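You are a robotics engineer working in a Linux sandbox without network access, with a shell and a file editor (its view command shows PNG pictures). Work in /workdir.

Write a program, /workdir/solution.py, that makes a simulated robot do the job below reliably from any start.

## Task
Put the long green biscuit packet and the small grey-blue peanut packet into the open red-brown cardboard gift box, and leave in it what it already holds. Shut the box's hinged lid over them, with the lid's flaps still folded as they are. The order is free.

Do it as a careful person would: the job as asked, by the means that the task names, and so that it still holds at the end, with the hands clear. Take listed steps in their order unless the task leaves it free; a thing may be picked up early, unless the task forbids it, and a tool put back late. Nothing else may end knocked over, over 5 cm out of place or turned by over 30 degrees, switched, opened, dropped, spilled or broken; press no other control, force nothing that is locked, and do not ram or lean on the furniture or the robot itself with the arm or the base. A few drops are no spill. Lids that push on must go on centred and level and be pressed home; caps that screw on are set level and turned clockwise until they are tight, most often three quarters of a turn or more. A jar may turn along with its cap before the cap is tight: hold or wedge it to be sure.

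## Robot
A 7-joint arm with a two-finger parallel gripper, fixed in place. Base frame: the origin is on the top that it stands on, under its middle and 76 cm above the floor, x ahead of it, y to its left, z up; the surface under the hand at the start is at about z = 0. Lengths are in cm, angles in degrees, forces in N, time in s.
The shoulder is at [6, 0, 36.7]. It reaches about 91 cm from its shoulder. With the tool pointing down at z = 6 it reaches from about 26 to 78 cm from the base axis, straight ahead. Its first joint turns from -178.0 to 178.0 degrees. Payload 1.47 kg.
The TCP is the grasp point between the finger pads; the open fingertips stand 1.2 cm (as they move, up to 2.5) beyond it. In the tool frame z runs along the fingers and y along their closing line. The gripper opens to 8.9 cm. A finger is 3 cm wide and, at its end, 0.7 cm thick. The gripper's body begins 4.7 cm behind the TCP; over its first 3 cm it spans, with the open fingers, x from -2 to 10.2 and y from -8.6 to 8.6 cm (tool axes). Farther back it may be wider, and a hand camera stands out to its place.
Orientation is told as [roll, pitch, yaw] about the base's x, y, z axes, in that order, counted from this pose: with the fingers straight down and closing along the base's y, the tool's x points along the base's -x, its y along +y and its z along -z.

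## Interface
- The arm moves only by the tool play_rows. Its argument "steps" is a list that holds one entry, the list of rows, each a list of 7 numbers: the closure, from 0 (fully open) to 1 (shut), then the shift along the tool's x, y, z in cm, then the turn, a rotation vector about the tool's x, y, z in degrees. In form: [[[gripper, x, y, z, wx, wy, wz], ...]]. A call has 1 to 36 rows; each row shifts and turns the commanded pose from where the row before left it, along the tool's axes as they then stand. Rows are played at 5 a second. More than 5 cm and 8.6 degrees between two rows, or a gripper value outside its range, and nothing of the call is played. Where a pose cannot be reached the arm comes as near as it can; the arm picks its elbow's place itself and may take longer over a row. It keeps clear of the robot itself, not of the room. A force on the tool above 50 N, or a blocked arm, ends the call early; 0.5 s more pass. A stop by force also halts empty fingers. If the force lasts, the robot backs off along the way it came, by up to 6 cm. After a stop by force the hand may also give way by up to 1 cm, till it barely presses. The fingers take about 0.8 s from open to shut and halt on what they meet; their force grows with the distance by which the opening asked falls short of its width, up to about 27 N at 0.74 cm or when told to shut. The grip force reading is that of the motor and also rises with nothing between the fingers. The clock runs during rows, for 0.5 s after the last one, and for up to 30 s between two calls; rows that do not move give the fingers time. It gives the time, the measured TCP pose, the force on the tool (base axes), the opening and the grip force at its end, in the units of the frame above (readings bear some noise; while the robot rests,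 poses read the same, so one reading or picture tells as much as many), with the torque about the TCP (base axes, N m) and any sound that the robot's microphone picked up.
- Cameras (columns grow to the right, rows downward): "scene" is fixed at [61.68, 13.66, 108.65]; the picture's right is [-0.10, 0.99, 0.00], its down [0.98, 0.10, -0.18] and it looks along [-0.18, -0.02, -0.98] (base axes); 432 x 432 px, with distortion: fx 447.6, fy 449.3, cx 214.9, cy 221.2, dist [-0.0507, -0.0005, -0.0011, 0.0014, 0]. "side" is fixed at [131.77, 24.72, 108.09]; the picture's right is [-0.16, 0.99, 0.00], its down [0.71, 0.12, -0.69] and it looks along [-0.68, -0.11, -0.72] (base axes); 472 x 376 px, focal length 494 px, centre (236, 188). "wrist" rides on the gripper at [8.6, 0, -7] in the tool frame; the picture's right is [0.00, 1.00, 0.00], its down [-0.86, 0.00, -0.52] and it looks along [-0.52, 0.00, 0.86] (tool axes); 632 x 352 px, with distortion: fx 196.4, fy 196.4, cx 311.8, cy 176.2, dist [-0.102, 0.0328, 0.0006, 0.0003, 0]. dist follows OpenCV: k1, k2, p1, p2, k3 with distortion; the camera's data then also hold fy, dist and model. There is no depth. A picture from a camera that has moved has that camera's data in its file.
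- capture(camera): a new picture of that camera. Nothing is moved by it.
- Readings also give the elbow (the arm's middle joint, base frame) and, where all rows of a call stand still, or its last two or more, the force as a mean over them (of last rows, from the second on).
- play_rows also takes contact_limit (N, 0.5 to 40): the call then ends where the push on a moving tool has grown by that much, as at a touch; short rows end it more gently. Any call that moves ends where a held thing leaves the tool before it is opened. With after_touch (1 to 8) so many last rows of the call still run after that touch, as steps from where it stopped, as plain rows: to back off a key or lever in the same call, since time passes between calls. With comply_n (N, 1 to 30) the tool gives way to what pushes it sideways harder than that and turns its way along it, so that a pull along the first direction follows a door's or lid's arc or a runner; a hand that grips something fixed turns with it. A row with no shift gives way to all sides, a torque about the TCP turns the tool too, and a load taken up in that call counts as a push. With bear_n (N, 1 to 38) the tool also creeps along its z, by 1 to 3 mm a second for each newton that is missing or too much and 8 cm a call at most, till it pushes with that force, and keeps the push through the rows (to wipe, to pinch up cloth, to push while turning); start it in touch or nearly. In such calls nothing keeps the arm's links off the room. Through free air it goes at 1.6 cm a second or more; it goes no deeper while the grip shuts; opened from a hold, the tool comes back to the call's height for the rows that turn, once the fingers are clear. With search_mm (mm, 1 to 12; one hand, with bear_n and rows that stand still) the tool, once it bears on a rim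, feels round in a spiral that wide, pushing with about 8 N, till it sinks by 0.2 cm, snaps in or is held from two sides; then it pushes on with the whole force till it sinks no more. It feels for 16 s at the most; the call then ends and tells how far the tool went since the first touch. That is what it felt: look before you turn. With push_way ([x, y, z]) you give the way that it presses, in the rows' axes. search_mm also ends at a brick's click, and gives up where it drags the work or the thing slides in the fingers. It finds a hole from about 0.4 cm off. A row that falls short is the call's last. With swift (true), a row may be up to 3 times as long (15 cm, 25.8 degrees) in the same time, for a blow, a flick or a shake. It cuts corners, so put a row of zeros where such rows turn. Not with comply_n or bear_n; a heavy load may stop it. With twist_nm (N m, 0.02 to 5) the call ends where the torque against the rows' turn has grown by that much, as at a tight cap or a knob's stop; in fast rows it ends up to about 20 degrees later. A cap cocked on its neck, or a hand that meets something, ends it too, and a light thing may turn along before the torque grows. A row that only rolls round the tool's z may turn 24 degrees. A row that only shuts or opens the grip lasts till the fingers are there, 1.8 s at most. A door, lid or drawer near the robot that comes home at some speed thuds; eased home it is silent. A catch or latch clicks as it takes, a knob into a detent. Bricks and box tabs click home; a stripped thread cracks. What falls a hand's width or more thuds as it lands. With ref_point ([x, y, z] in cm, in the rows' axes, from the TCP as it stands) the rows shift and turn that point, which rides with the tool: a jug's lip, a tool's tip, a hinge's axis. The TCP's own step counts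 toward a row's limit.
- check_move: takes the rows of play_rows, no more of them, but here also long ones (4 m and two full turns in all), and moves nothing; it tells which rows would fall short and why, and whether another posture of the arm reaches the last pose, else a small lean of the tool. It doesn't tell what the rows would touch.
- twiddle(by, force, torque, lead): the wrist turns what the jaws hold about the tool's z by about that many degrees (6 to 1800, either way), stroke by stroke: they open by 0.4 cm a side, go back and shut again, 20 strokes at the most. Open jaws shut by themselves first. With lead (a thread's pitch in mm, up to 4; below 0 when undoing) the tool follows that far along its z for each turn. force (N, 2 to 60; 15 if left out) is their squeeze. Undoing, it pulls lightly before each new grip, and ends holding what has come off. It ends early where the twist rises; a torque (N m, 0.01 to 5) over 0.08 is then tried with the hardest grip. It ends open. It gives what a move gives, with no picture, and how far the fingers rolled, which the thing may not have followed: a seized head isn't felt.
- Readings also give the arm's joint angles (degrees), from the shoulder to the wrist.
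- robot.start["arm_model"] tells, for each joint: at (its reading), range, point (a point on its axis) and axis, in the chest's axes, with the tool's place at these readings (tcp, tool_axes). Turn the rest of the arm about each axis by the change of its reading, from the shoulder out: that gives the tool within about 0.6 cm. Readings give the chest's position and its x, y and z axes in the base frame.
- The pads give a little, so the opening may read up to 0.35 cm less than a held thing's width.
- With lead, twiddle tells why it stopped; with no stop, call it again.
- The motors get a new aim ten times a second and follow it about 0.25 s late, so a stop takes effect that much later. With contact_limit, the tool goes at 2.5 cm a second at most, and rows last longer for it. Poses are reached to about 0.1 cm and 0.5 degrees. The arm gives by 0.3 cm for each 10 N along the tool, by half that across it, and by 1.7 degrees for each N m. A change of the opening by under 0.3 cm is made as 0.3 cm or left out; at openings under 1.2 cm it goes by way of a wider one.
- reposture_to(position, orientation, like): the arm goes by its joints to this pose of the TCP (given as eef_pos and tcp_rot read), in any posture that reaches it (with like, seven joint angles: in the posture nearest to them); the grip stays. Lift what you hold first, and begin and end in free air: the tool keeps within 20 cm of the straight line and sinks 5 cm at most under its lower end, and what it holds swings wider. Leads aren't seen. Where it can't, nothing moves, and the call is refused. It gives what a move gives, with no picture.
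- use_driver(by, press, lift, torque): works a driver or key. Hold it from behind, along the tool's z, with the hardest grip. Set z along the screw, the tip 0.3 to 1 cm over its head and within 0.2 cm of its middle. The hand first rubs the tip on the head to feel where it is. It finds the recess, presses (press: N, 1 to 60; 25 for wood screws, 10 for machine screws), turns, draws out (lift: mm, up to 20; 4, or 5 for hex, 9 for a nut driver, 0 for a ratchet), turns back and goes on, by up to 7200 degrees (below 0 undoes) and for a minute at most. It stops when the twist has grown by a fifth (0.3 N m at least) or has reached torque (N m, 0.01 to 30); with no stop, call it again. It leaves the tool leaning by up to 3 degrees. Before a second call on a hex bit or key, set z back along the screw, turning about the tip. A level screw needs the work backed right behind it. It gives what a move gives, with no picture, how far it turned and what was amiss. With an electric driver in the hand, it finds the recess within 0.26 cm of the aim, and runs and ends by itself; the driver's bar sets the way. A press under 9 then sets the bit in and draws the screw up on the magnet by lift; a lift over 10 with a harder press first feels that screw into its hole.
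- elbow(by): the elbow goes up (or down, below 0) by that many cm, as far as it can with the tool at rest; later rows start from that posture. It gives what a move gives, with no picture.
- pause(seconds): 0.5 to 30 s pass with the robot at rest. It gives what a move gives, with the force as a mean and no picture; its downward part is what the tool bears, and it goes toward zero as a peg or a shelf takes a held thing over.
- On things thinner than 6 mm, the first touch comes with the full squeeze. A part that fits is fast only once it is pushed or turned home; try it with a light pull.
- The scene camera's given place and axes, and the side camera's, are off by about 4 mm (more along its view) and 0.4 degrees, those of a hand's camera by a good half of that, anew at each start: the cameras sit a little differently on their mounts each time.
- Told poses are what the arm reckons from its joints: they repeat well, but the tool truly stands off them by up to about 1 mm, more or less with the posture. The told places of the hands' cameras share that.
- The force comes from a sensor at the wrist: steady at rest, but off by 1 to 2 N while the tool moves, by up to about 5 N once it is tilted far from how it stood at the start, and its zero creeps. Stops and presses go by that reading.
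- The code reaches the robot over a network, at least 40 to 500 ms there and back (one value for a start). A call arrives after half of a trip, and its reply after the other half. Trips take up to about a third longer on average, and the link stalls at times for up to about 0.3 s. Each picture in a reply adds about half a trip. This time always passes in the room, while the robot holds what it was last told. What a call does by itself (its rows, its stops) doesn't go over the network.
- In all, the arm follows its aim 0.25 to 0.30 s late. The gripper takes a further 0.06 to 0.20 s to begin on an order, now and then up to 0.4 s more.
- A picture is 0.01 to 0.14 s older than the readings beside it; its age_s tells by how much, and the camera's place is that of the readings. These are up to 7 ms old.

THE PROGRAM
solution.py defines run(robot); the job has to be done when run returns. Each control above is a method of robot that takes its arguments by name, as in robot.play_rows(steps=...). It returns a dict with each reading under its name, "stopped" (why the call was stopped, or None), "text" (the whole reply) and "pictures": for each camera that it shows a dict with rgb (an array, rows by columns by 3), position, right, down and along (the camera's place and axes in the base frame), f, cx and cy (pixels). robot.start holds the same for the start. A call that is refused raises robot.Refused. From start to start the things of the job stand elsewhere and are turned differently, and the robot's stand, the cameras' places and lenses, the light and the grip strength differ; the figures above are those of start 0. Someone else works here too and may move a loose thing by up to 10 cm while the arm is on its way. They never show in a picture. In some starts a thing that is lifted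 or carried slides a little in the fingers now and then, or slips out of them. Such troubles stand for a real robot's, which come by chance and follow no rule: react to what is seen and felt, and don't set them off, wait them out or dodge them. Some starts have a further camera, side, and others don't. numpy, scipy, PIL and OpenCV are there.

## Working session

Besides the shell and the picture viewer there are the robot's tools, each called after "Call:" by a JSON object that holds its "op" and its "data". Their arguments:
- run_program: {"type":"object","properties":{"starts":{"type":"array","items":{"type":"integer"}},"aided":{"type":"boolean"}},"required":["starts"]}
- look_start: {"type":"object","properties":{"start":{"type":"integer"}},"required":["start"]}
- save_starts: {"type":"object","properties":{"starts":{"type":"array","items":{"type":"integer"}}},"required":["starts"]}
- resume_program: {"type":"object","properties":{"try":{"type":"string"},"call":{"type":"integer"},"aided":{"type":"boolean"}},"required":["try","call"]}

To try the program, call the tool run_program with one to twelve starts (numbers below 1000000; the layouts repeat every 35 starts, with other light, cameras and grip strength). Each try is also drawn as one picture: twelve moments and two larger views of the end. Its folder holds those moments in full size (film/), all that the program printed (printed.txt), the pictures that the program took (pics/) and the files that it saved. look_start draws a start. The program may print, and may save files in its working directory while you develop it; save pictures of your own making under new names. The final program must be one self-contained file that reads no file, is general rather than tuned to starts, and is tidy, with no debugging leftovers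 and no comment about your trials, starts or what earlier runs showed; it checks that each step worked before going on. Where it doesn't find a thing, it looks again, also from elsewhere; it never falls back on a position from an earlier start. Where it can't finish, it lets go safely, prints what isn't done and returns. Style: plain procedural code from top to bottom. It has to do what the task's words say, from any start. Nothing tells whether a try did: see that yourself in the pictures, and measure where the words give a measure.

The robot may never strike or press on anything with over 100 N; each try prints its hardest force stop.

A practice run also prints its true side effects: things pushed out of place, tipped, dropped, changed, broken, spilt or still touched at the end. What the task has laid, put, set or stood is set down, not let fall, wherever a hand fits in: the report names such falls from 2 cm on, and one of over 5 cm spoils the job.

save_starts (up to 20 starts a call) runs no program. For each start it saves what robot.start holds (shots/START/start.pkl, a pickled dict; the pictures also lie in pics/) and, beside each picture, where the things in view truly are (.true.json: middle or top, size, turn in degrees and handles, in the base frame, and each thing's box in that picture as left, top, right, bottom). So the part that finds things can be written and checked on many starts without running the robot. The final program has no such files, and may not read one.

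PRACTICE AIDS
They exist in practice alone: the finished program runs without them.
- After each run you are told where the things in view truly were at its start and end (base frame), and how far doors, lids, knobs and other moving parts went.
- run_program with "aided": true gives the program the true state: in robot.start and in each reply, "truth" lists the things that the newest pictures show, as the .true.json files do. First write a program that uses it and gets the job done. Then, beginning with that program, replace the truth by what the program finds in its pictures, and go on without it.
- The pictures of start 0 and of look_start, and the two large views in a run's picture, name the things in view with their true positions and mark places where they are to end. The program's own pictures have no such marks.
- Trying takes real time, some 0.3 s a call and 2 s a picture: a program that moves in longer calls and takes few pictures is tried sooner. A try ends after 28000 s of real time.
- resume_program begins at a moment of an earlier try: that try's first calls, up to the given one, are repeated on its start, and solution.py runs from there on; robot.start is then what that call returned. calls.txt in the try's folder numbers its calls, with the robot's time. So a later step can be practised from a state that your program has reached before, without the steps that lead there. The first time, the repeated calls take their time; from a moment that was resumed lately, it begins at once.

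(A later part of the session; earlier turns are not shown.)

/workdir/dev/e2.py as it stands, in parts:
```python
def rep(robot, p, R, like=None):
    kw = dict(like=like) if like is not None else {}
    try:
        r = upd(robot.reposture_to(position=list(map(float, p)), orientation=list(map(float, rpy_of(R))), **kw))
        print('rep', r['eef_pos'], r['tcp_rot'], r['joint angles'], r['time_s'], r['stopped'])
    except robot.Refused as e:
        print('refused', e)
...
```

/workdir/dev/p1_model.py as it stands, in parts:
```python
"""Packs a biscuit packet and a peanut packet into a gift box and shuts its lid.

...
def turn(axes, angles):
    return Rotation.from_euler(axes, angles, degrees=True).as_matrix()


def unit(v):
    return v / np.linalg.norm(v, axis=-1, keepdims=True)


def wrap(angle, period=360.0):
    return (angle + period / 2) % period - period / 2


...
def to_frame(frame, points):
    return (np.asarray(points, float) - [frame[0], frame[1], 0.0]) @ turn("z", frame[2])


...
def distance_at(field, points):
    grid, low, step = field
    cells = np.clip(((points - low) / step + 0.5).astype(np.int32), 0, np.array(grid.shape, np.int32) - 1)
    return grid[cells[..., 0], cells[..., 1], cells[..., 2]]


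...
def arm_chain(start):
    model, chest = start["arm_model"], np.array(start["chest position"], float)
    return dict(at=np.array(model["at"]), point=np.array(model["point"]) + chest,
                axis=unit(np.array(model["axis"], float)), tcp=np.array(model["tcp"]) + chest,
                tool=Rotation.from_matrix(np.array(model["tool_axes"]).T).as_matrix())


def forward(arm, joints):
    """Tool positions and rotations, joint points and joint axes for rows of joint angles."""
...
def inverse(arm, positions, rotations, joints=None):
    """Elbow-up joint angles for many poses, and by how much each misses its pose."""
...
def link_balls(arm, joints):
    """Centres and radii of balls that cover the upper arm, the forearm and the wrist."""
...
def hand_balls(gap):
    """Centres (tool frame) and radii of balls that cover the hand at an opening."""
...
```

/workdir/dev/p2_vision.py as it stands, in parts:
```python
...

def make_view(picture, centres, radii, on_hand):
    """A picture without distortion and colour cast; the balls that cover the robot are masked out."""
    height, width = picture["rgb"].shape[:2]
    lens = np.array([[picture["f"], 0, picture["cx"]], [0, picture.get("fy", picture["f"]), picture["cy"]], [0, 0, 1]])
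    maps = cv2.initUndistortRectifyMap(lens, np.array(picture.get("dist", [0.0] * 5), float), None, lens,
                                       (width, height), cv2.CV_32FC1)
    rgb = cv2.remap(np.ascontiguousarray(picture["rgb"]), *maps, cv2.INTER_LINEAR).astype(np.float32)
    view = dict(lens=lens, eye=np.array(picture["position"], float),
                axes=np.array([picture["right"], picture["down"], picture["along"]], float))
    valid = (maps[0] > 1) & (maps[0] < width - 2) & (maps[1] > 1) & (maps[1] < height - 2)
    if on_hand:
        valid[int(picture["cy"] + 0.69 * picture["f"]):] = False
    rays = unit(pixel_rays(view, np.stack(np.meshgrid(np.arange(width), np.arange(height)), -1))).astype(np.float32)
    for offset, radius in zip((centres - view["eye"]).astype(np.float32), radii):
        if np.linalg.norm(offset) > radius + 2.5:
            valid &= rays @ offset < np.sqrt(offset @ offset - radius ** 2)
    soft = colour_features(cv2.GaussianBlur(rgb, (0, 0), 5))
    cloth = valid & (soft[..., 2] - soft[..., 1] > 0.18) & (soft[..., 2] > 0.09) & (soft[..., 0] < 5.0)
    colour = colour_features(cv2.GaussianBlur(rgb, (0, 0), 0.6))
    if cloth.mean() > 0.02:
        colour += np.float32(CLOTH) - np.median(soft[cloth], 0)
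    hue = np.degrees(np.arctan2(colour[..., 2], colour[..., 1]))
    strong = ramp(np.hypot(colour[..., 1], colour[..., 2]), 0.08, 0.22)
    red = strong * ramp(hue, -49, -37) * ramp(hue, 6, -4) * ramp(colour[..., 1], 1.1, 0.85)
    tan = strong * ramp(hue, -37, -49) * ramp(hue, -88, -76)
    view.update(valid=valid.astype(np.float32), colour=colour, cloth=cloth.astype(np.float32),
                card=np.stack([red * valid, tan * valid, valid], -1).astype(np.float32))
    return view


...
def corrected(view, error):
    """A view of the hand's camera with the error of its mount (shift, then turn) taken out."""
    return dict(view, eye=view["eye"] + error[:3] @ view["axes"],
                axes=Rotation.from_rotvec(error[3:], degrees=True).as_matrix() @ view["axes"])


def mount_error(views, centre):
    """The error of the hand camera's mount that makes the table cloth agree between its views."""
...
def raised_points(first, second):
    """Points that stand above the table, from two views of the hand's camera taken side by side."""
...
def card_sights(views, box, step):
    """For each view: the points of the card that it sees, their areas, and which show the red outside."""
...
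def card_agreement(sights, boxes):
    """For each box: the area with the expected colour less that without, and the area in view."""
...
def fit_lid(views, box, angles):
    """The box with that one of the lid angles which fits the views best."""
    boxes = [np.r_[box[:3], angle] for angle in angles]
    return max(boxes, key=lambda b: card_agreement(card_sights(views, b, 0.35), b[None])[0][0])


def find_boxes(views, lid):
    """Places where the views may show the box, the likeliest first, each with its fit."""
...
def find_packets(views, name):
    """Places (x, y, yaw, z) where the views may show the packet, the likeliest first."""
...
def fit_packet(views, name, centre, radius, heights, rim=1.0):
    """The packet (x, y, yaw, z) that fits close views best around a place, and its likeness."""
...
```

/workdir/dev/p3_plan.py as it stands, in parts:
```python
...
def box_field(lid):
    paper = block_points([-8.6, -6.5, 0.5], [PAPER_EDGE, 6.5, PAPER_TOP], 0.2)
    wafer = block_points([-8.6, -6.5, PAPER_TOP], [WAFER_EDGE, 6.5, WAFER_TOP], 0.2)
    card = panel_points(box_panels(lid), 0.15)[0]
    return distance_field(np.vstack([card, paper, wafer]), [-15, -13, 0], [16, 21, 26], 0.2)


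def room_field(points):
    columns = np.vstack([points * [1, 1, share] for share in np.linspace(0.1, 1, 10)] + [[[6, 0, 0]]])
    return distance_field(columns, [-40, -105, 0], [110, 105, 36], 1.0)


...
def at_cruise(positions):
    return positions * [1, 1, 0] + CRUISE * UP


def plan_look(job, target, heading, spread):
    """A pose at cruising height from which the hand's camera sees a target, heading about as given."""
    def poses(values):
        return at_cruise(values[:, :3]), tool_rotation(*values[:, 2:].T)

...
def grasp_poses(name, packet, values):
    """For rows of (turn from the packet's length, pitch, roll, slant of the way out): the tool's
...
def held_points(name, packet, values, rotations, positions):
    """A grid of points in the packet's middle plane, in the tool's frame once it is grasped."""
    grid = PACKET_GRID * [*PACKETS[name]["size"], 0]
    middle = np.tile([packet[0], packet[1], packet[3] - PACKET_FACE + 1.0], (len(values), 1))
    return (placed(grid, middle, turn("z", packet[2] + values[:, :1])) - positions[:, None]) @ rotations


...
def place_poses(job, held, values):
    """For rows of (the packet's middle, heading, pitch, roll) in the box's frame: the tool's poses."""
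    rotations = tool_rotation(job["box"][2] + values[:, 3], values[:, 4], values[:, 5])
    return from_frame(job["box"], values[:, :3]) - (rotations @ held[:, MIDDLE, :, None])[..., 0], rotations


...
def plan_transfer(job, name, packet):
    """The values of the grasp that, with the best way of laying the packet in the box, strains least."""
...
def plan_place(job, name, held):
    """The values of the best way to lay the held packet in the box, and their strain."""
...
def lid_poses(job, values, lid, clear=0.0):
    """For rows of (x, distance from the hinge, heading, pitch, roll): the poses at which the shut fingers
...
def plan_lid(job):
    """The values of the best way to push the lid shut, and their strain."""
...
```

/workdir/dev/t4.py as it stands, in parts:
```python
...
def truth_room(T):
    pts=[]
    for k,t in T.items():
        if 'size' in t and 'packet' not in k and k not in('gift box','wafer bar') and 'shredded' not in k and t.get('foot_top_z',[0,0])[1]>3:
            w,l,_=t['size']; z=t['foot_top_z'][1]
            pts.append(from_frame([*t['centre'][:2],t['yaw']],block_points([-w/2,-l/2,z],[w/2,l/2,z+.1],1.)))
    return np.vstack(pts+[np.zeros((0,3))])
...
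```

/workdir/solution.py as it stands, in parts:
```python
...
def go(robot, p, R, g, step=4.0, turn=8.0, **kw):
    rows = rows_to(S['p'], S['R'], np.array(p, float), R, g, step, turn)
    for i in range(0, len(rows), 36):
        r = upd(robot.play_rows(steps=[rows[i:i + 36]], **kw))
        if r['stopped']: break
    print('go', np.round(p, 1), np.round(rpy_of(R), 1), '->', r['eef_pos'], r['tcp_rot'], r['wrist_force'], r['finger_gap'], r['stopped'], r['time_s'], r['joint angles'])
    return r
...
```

```bash
cd /workdir/dev && cat > p4_job.py <<'E'

# ---------------------------------------------------------------- moving and looking

def measured_pose(reply):
    return np.array(reply["eef_pos"], float), turn("xyz", reply["tcp_rot"]) @ TOOL_DOWN


def rows_through(job, poses, step):
    """Rows that take the commanded pose through the poses, ending with one that stands still."""
    closure, (position, rotation), rows = float(np.clip(1.0 - job["gap"] / FULL_GAP, 0, 1)), job["pose"], []
    for goal, goal_rotation in poses:
        shift = goal - position
        twist = Rotation.from_matrix(rotation.T @ goal_rotation).as_rotvec(degrees=True)
        count = int(max(np.linalg.norm(shift) / step, np.linalg.norm(twist) / (2.0 * step))) + 1
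        for _ in range(count):
            rows.append([closure, *(shift @ rotation / count).tolist(), *(twist / count).tolist()])
            rotation = rotation @ Rotation.from_rotvec(twist / count, degrees=True).as_matrix()
        position = goal
    return rows + [[closure] + [0.0] * 6]


def arrived(job, reply, pose):
    """Notes where the arm is after a call and tells whether it came to the pose."""
    position, rotation = measured_pose(reply)
    there = (not reply["stopped"] and np.linalg.norm(position - pose[0]) < 1.2
             and Rotation.from_matrix(rotation.T @ pose[1]).magnitude() < np.radians(4.0))
    job.update(reply=reply, pose=pose if there else (position, rotation))
    return there


def move(job, poses, step=4.0, **limits):
    """Takes the tool along straight lines through the poses; tells whether it got to the last."""
    rows = rows_through(job, poses, step)
    for first in range(0, len(rows), 36):
        reply = job["robot"].play_rows(steps=[rows[first:first + 36]], **limits)
        if reply["stopped"]:
            break
    return arrived(job, reply, poses[-1])


def in_reach(job, poses):
    rows = rows_through(job, poses, 30.0)[:-1]
    return "would fall short" not in job["robot"].check_move(steps=[rows])


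def set_gap(job, gap):
    job["gap"] = gap
    move(job, [job["pose"]])


def rise(job):
    position, rotation = job["pose"]
    return position[2] > CRUISE - 1.0 or move(job, [(at_cruise(position), rotation)])


def joints_for(job, pose):
    return inverse(job["arm"], pose[0][None], pose[1][None])[0][0]


def swing_to(job, pose):
    """Goes by the joints, from cruising height, to a pose at cruising height, with the elbow up."""
    rise(job)
    if job["pose"][0][2] < CRUISE - 3.0:
        return False
    orientation = Rotation.from_matrix(pose[1] @ TOOL_DOWN).as_euler("xyz", degrees=True)
    try:
        reply = job["robot"].reposture_to(position=pose[0].tolist(), orientation=orientation.tolist(),
                                          like=joints_for(job, pose).tolist())
    except job["robot"].Refused:
        return False
    return arrived(job, reply, pose)


def carry_to(job, pose, then):
    """Carries a held packet to a pose from which the pose then is in reach: in a straight line,
    bent round the robot's column where it must be, or else by the joints."""
    shares = np.linspace(0, 1, 9)[1:-1, None]
    joints = np.array(job["reply"]["joint angles"])
    rotations = forward(job["arm"], joints + shares * (joints_for(job, pose) - joints))[1]
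    spokes = [position[:2] - job["arm"]["point"][0, :2] for position in (job["pose"][0], pose[0])]
    line = spokes[0] + shares * (spokes[1] - spokes[0])
    least = np.interp(shares, [0, 0.25, 0.75, 1], [np.hypot(*spokes[0]), 28.0, 28.0, np.hypot(*spokes[1])]).clip(0, 28)
    line = unit(line) * np.maximum(np.linalg.norm(line, axis=1, keepdims=True), least) + job["arm"]["point"][0, :2]
    path = [(np.r_[point, CRUISE], rotation) for point, rotation in zip(line, rotations)] + [pose]
    return move(job, path) if in_reach(job, path + [then]) else swing_to(job, pose)


def view_of(job, reply, camera, hide_held=True):
    position, rotation = measured_pose(reply)
    centres, radii = hand_balls(reply["finger_gap"])
    if hide_held and job["held"] is not None:
        centres = np.vstack([centres, 0.8 * job["held"] + 0.2 * job["held"][MIDDLE]])
        radii = np.r_[radii, np.full(len(PACKET_GRID), 1.7)]
    links, link_radii = link_balls(job["arm"], np.array([reply["joint angles"]]))
    view = make_view(reply["pictures"][camera], np.vstack([centres @ rotation.T + position, links[0]]),
                     np.r_[radii + 0.15, link_radii], camera == "wrist")
    return corrected(view, job["mount"]) if camera == "wrist" else view


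def look(job, camera="wrist"):
    return view_of(job, job["robot"].capture(camera=camera), camera)


def look_around(job):
    return [look(job, camera) for camera in job["cameras"]]


def look_closely(job, target, heading, spread):
    """Two views of a target from side by side; what stands up around it is noted as in the way."""
    position, rotation = plan_look(job, target, heading, spread)
    swing_to(job, (position, rotation))
    views = [look(job)]
    if job["held"] is None and move(job, [(position + STEREO_BASE * rotation[:, 1] * [1, 1, 0], rotation)]):
        views.append(look(job))
        job["raised"].append(raised_points(*views))
    return views


def update_room(job):
    """Adds the newly seen raised points, without those of the box, to the things in the way."""
    for points in job["raised"]:
        apart = distance_at(job["card"], to_frame(job["box"], points)) > 2.0
        job["things"] = np.vstack([job["things"], points[apart & (points[:, 2] > 3.5)]])
    job.update(raised=[], room=room_field(job["things"]))


def lookouts(job):
    """Yields views from all cameras: from where the arm is, then from three other places."""
    yield look_around(job)
    for bearing in np.radians([0.0, 50.0, -50.0]):
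        target = np.array([6.0 + 45.0 * np.cos(bearing), 45.0 * np.sin(bearing), 0.0])
        swing_to(job, plan_look(job, target, np.degrees(bearing), 30.0))
        yield look_around(job)


# ---------------------------------------------------------------- where things are

def set_box(job, box):
    if job["box"] is None or abs(box[3] - job["box"][3]) > 2.0:
        job["card"] = box_field(box[3])
    job["box"] = box


def inspect_box(job, guess):
    """Looks at a guessed box from two sides; returns the views if the box is there."""
    views = []
    for side in (-135.0, -45.0):
        views += look_closely(job, np.array([guess[0], guess[1], 7.0]), guess[2] + side, 25.0)
    if not job["mount"].any():
        job["mount"] = mount_error(views, guess)
        views = [corrected(view, job["mount"]) for view in views]
    box, fit = fit_box(views, guess)
    if fit < 0.5:
        job["raised"] = []
        return None
    set_box(job, fit_lid(views, box, np.arange(0.0, 131.0, 4.0)))
    update_room(job)
    return views


def locate_box(job):
    """Finds and measures the box; returns the views taken on the way, or None."""
    for overview in lookouts(job):
        for guess, fit in find_boxes(overview, LID_OPEN if job["box"] is None else job["box"][3])[:1]:
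            views = inspect_box(job, guess) if fit > 0.25 else None
            if views:
                return overview + views[::2]
    return None


def box_shift(job, view):
    """The box as a view shows it, if it shows it clearly elsewhere than believed; else None."""
    score, total = card_agreement(card_sights([view], job["box"], 0.35), job["box"][None])
    if total[0] < 60.0:
        return None
    box, fit = fit_box([view], job["box"])
    before = score[0] / max(total[0], 120.0)
    far = np.linalg.norm(box[:2] - job["box"][:2]) > 0.8 or abs(box[2] - job["box"][2]) > 5.0
    return box if (far and fit > before + 0.1) or score[0] < 0.0 else None


def locate_packet(job, name, earlier):
    """Finds a packet on the table and measures it from close by; returns (x, y, yaw, z) or None."""
    for overview in lookouts(job):
        for guess, likeness in find_packets(overview + earlier, name)[:2]:
            if likeness < 0.35:
                continue
            target = np.array([guess[0], guess[1], PACKET_FACE])
            views = look_closely(job, target, np.degrees(np.arctan2(guess[1], guess[0] - 6.0)), 60.0)
            update_room(job)
            packet, likeness = fit_packet(views[-1:], name, guess, 14.0, [PACKET_FACE])
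            if likeness > 0.62:
                return packet
        earlier = []
    return None


def packet_in_box(job, name, view):
    """The packet in the box's frame, if the view shows it lying inside."""
    packet, likeness = fit_packet([view], name, job["box"], 6.0, [1.3, 2.3, 3.3, 4.3], -0.1)
    x, y, _ = to_frame(job["box"], [packet[0], packet[1], 0.0])
    return np.array([x, y, packet[2] - job["box"][2], packet[3]]) if likeness > 0.45 else None


# ---------------------------------------------------------------- the steps of the job

def hand_view(job, reply):
    """A view of the hand's camera in the tool's frame."""
    position, rotation = measured_pose(reply)
    view = view_of(job, reply, "wrist", hide_held=False)
    return dict(view, eye=(view["eye"] - position) @ rotation, axes=view["axes"] @ rotation)


def still_held(job, reply):
    """Whether the picture shows the packet in the fingers; notes how it lies in them now."""
    held, match = follow_held(job["grip view"], hand_view(job, reply), job["grip points"])
    job["held"] = held if match > 0.78 else None
    return match > 0.78


def let_go(job, name):
    set_gap(job, PACKETS[name]["size"][0] + RELEASE)
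    job["held"] = None


def pick_up(job, name, packet):
    """Grasps a packet and lifts it to cruising height; returns the poses by which it came up, or None."""
    values, cost = plan_transfer(job, name, packet)
    if cost > STRAIN_LIMIT:
        return None
    values = values[None, :4]
    job["gap"] = PACKETS[name]["size"][0] + APPROACH
    (rotation,), (position,), (way,) = grasp_poses(name, packet, values)
    if not swing_to(job, (position + way, rotation)):
        return None
    if box_shift(job, look(job)) is not None:
        locate_box(job)
        return None
    if not move(job, [(position + 0.3 * way, rotation)]):
        return None
    seen, likeness = fit_packet([look(job)], name, packet, 3.0, [packet[3]])
    if likeness < 0.55 or np.linalg.norm(seen[:2] - packet[:2]) > 2.0 or abs(wrap(seen[2] - packet[2])) > 12.0:
        move(job, [(position + way, rotation)])
        return None
    (rotation,), (position,), (way,) = grasp_poses(name, seen, values)
    path = [(position + share * way, rotation) for share in (0.0, 0.16, 1.0)]
    if not (move(job, path[1:2]) and move(job, path[:1], 0.5, contact_limit=5.0)):
        move(job, path[1:])
        return None
    set_gap(job, PACKETS[name]["hold"])
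    job["grip view"] = hand_view(job, job["robot"].capture(camera="wrist"))
    job["grip points"] = held_points(name, seen, values, rotation[None], position[None])[0]
    if move(job, path[1:2], 1.5) and still_held(job, job["robot"].capture(camera="wrist")) and move(job, path[2:]):
        return path
    put_back(job, name, path[:2])
    move(job, path[1:])
    return None


def put_back(job, name, path):
    move(job, path[:0:-1])
    move(job, path[:1], 0.5, contact_limit=4.0)
    let_go(job, name)


def lay_in_box(job, name):
    """Lays the held packet in the box and lets go of it; tells whether it did."""
    for _ in range(4):
        planned = job["held"]
        values, cost = plan_place(job, name, planned)
        if cost > STRAIN_LIMIT:
            return False
        (position,), (rotation,) = place_poses(job, planned[None], values[None])
        there = carry_to(job, (at_cruise(position), rotation), (position, rotation))
        reply = job["robot"].capture(camera="wrist")
        if not still_held(job, reply):
            return False
        if box_shift(job, view_of(job, reply, "wrist")) is not None:
            if not locate_box(job):
                return False
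            continue
        if not there or np.linalg.norm(job["held"] - planned, axis=1).max() > 0.8:
            continue
        if move(job, [(position + 6.5 * UP, rotation)]):
            move(job, [(position, rotation)], 0.5, contact_limit=4.0)
        if job["pose"][0][2] < position[2] + 1.0:
            let_go(job, name)
            move(job, [(job["pose"][0] + 5.0 * UP, rotation)], 1.2)
            return rise(job)
        rise(job)
        if not (still_held(job, job["robot"].capture(camera="wrist")) and locate_box(job)):
            return False
    return False


def pack(job, name, earlier):
    """Puts one packet into the box; tells whether it is seen to lie there."""
    for _ in range(5):
        packet = locate_packet(job, name, earlier)
        if packet is None:
            return False
        earlier = []
        path = pick_up(job, name, packet)
        if path is None:
            continue
        if not lay_in_box(job, name) and job["held"] is not None:
            carry_to(job, path[-1], path[0])
            put_back(job, name, path)
            move(job, path[1:])
            continue
        inside = packet_in_box(job, name, look(job))
        if inside is not None:
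            job["packed"][name] = inside
            return True
    return False


def lid_angle(job):
    views = look_closely(job, np.array([*job["box"][:2], 7.0]), job["box"][2] - 90.0, 90.0)
    return fit_lid(views, job["box"], np.arange(0.0, 131.0, 2.0))[3]


def shut_lid(job):
    """Pushes the lid shut from behind with the shut fingers; tells whether it is seen to be shut."""
    for _ in range(3):
        values, cost = plan_lid(job)
        if cost > STRAIN_LIMIT:
            return False

        def pose(lid, clear=0.0):
            (position,), (rotation,), _ = lid_poses(job, values[None], lid, clear)
            return position, rotation

        start, rotation = pose(job["box"][3], LID_CLEAR)
        job["gap"] = 0.0
        if not swing_to(job, (at_cruise(start), rotation)) or box_shift(job, look(job)) is not None:
            if not locate_box(job):
                return False
            continue
        set_gap(job, 0.0)
        if move(job, [(start, rotation)], 1.5):
            arc = [pose(lid) for lid in np.linspace(job["box"][3], 0.0, 16)]
            move(job, arc + [pose(0.0, -0.25)], 1.5, contact_limit=7.0)
        position = job["pose"][0]
        move(job, [(position + 2.0 * UP, rotation)], 1.0)
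        angle = lid_angle(job)
        if angle <= 4.0:
            return True
        set_box(job, np.r_[job["box"][:3], max(angle + 4.0, 20.0)])
    return False


def run(robot):
    job = dict(robot=robot, arm=arm_chain(robot.start), cameras=list(robot.start["pictures"]), reply=robot.start,
               pose=measured_pose(robot.start), gap=FULL_GAP, mount=np.zeros(6), held=None, box=None,
               raised=[], things=np.zeros((0, 3)), packed={})
    views = locate_box(job)
    if not views:
        print("Not done: the gift box was not found; nothing is packed and the lid is not shut.")
        return
    missing = [name for name in PACKETS if not pack(job, name, views)]
    if missing:
        print("Not done: the " + " and the ".join(missing) + " could not be put into the box; its lid is left open.")
    elif not shut_lid(job):
        print("Not done: both packets are in the box, but its lid is not shut.")
    else:
        print("Done: both packets are in the box and its lid is shut.")
    rise(job)
E
cat > debug.py <<'E'


# ---- dev only
import time as _time
_T0 = _time.process_time()
np.set_printoptions(precision=2, suppress=True, linewidth=200)
_LOG = open("log.txt", "w")
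def _say(*a):
    print(*a, file=_LOG, flush=True)
def _fmt(x):
    if isinstance(x, dict): return "{}"
    if isinstance(x, np.ndarray): return str(x.round(2)).replace("\n", "") if x.size <= 12 and x.shape != (3, 3) else f"<{len(x)}>"
    if isinstance(x, (list, tuple)): return "(" + " ".join(_fmt(y) for y in x[:4]) + ")"
    if isinstance(x, (float, np.floating)): return f"{x:.2f}"
    return "" if callable(x) else str(x)
def _trace(name):
    f = globals()[name]
    def g(*a, **k):
        t = _time.process_time(); r = f(*a, **k)
        _say(f"{name} {_fmt([x for x in a if not isinstance(x, (dict, list))])} -> {_fmt(r)} [{_time.process_time() - t:.1f}]")
        return r
    globals()[name] = g
for _n in "find_boxes find_packets fit_packet fit_lid mount_error plan_transfer plan_place plan_lid in_reach box_shift packet_in_box inspect_box lay_in_box".split(): _trace(_n)
_fit_box = fit_box
def fit_box(views, box, steps=None):
    if steps: return _fit_box(views, box, steps)
    r = _fit_box(views, box); _say("fit_box", len(views), _fmt(r)); return r
_follow = follow_held
def follow_held(a, b, held):
    h, q = _follow(a, b, held); _say("held", _fmt(h[7] - held[7]), f"swing {(h[9] - h[5] - held[9] + held[5])[2]:.1f} q {q:.2f}"); return h, q
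_arrived = arrived
def arrived(job, reply, pose):
    ok = _arrived(job, reply, pose)
    _say("   ", reply["time_s"], "at", reply["eef_pos"], reply["tcp_rot"], "gap", reply["finger_gap"], "F", reply["wrist_force"], "J", [round(j) for j in reply["joint angles"]], "" if ok else f"FAILED {_fmt(pose[0])} {reply['stopped']}")
    if not ok: print("failed move", reply["time_s"], str(reply["stopped"])[:90])
    return ok
_view_of = view_of
def view_of(job, reply, camera, hide_held=True):
    for t in reply.get("truth", []) if camera == "wrist" else []:
        if t["name"] in ("biscuit packet", "peanut packet", "gift box"): _say("        true", t["name"][:7], t["centre"], t.get("yaw"), t.get("tilt"), t.get("foot_top_z"))
    return _view_of(job, reply, camera, hide_held)
_update_room = update_room
def update_room(job):
    _update_room(job); np.save("things.npy", job["things"].astype("f2"))
_run = run
def run(robot):
    _run(robot); print("cpu", round(_time.process_time() - _T0))
E
cat > build.sh <<'E'
#!/bin/sh
cd /workdir/dev; cat p1_* p2_* p3_* p4_* > ../solution.py
[ "$1" = final ] || cat debug.py >> ../solution.py
python3 -m pyflakes ../solution.py 2>/dev/null || python3 -c "compile(open('../solution.py').read(),'s','exec')"
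E
chmod +x build.sh; ./build.sh; grep -n "check_move" -A3 e2.py | head -20; grep -i "fall short\|in reach" ../runs/00*/printed.txt | cut -c1-400 | head -5
```

```text
../runs/003_start0/printed.txt:{'stopped': None, 'text': 'would fall short: row 1 (row 1: the arm is stretched; short by 33.0 cm and 0.0 degrees; no clear posture reaches the last pose from here)', 'would fall short': 'row 1 (row 1: the arm is stretched; short by 33.0 cm and 0.0 degrees; no clear posture reaches the last pose from here)', 'truth': [{'name': 'biscuit packet', 'centre': [39.6, 3.0, 
../runs/003_start0/printed.txt:{'stopped': None, 'text': 'every row is in reach', 'every row is in reach': '', 'truth': [{'name': 'biscuit packet', 'centre': [39.6, 3.0, 1.0], 'size': [5.6, 11.2, 2.0], 'yaw': -84.0, 'tilt': 0, 'foot_top_z': [0.0, 2.0]}, {'name': 'gift box', 'centre': [37.4, 21.3, 3.2], 'size': [19.1, 14.0, 6.3], 'yaw': 35.0, 'tilt': 0, 'foot_top_z': [0.0, 6.3]}, {'name': 'peanut p
```

Call:
{"op": "run_program", "data": {"starts": [0], "aided": true}}

```text
start 0: the program crashed; ended at 0 s after 1 calls; force stops 0; side effects: none; picture: runs/007_start0/film.png
truly, at the start (base frame, cm): biscuit packet middle [39.6, 3.0, 1.0], turned -84.0 degrees; gift box middle [37.4, 21.3, 3.2], turned 35.0 degrees; peanut packet middle [76.1, -1.6, 1.0], turned -102.0 degrees; box lid middle [32.4, 27.7, 13.0], turned to -10.0 degrees (shut 90.0, open -90.0); box tuck flap middle [32.5, 27.6, 19.7], turned to 102.0 degrees (shut 90.0, open 0.0); box left lid wing middle [26.5, 21.0, 13.0], turned to 88.0 degrees (shut 90.0, open 0.0)
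truly, at the end (base frame, cm): biscuit packet middle [39.6, 3.0, 1.0], turned -84.0 degrees; gift box middle [37.4, 21.3, 3.2], turned 35.0 degrees; peanut packet middle [76.1, -1.6, 1.0], turned -102.0 degrees; box lid middle [32.4, 27.7, 13.0], turned to -10.0 degrees (shut 90.0, open -90.0); box tuck flap middle [32.5, 27.6, 19.7], turned to 102.0 degrees (shut 90.0, open 0.0); box left lid wing middle [26.5, 21.0, 13.0], turned to 88.0 degrees (shut 90.0, open 0.0)
truly, parts that move: box lid turns from 90 (shut) to -90 (open) degrees: -10 at the start, -10 to -10 on the way, -10 at the end; box tuck flap turns from 90 (shut) to 0 (open) degrees: 102 at the start, 102 to 102 on the way, 102 at the end; box left lid wing turns from 90 (shut) to 0 (open) degrees: 88 at the start, 88 to 88 on the way, 88 at the end
Traceback (most recent call last):
  File "solution.py", line 1156, in run
    _run(robot); print("cpu", round(_time.process_time() - _T0))
    ~~~~^^^^^^^
  File "solution.py", line 1098, in run
    views = locate_box(job)
  File "solution.py", line 904, in locate_box
    for overview in lookouts(job):
                    ~~~~~~~~^^^^^
  File "solution.py", line 870, in lookouts
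    yield look_around(job)
          ~~~~~~~~~~~^^^^^
  File "solution.py", line 846, in look_around
    return [look(job, camera) for camera in job["cameras"]]
            ~~~~^^^^^^^^^^^^^
  File "solution.py", line 842, in look
    return view_of(job, job["robot"].capture(camera=camera), camera)
  File "solution.py", line 1150, in view_of
    return _view_of(job, reply, camera, hide_held)
  File "solution.py", line 830, in view_of
    position, rotation = measured_pose(reply)
                         ~~~~~~~~~~~~~^^^^^^^
  File "solution.py", line 746, in measured_pose
    return np.array(reply["eef_pos"], float), turn("xyz", reply["tcp_rot"]) @ TOOL_DOWN
                    ~~~~~^^^^^^^^^^^
KeyError: 'eef_pos'
```

```bash
cd /workdir/dev && python3 - <<'E'
s=open('p4_job.py').read()
def rep(a,b):
    global s
    assert a in s, a
    s=s.replace(a,b)
rep('''def view_of(job, reply, camera, hide_held=True):
    position''','''def take_picture(job, camera="wrist"):
    return job["robot"].capture(camera=camera)["pictures"][camera]


def view_of(job, picture, camera="wrist", hide_held=True):
    reply = job["reply"]
    position''')
rep('make_view(reply["pictures"][camera], ','make_view(picture, ')
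rep('job["robot"].capture(camera=camera), camera)','take_picture(job, camera), camera)')
rep('job["robot"].capture(camera="wrist")','take_picture(job)')
rep('''def hand_view(job, reply):''','''def hand_view(job, picture):''')
rep('''    position, rotation = measured_pose(reply)
    view = view_of(job, reply, "wrist", hide_held=False)''','''    position, rotation = measured_pose(job["reply"])
    view = view_of(job, picture, hide_held=False)''')
rep("def still_held(job, reply):","def still_held(job, picture):")
rep("hand_view(job, reply), job","hand_view(job, picture), job")
rep('''        reply = take_picture(job)
        if not still_held(job, reply):''','''        picture = take_picture(job)
        if not still_held(job, picture):''')
rep('view_of(job, reply, "wrist"))','view_of(job, picture))')
open('p4_job.py','w').write(s)
s=open('debug.py').read()
a=s.index("_view_of = view_of"); b=s.index("_update_room = ")
s=s[:a]+'''def take_picture(job, camera="wrist"):
    reply = job["robot"].capture(camera=camera)
    o = [f"{t['name'][:4]} {t['centre']} {t.get('yaw')} t{t.get('tilt')} {t.get('foot_top_z')}" for t in reply.get("truth", []) if t["name"] in ("biscuit packet", "peanut packet", "gift box")]
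    _say("  pic", camera, *o)
    return reply["pictures"][camera]
'''+s[b:]
open('debug.py','w').write(s)
E
./build.sh
```

```text
(no output)
```

Call:
{"op": "run_program", "data": {"starts": [0], "aided": true}}

```text
start 0: the program ran to its end; ended at 211 s after 143 calls; force stops 0; side effects: peanuts was dropped, not set down; peanut packet was let fall 24 cm into its place; picture: runs/008_start0/film.png
truly, at the start (base frame, cm): biscuit packet middle [39.6, 3.0, 1.0], turned -84.0 degrees; gift box middle [37.4, 21.3, 3.2], turned 35.0 degrees; peanut packet middle [76.1, -1.6, 1.0], turned -102.0 degrees; box lid middle [32.4, 27.7, 13.0], turned to -10.0 degrees (shut 90.0, open -90.0); box tuck flap middle [32.5, 27.6, 19.7], turned to 102.0 degrees (shut 90.0, open 0.0); box left lid wing middle [26.5, 21.0, 13.0], turned to 88.0 degrees (shut 90.0, open 0.0)
truly, at the end (base frame, cm): biscuit packet middle [40.1, 23.0, 1.0]; gift box middle [37.4, 21.3, 3.2], turned 35.0 degrees; peanut packet middle [-2.9, 71.7, 1.5]; box lid middle [32.4, 27.7, 13.0], turned to -10.0 degrees (shut 90.0, open -90.0); box left lid wing middle [26.5, 21.0, 13.0], turned to 88.0 degrees (shut 90.0, open 0.0); wafer bar middle [32.0, 17.4, 2.5], turned 35.0 degrees
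truly, parts that move: box lid turns from 90 (shut) to -90 (open) degrees: -10 at the start, -10 to -10 on the way, -10 at the end; box tuck flap turns from 90 (shut) to 0 (open) degrees: 102 at the start, 102 to 102 on the way, 102 at the end; box left lid wing turns from 90 (shut) to 0 (open) degrees: 88 at the start, 88 to 88 on the way, 88 at the end; box right lid wing turns from 90 (shut) to 0 (open) degrees: 88 at the start, 88 to 88 on the way, 88 at the end; upper blank right front tab turns from 90 (shut) to 0 (open) degrees: -0 at the start, -0 to -0 on the way, -0 at the end; upper blank front wall turns from 90 (shut) to 0 (open) degrees: 0 at the start, 0 to 0 on the way, 0 at the end; lower blank right wall turns from 90 (shut) to 0 (open) degrees: 0 at the start, 0 to 0 on the way, 0 at the end; upper blank right wall turns from 90 (shut) to 0 (open) degrees: 0 at the start, 0 to 0 on the way, 0 at the end
Not done: the peanut packet could not be put into the box; its lid is left open.
cpu 63
```

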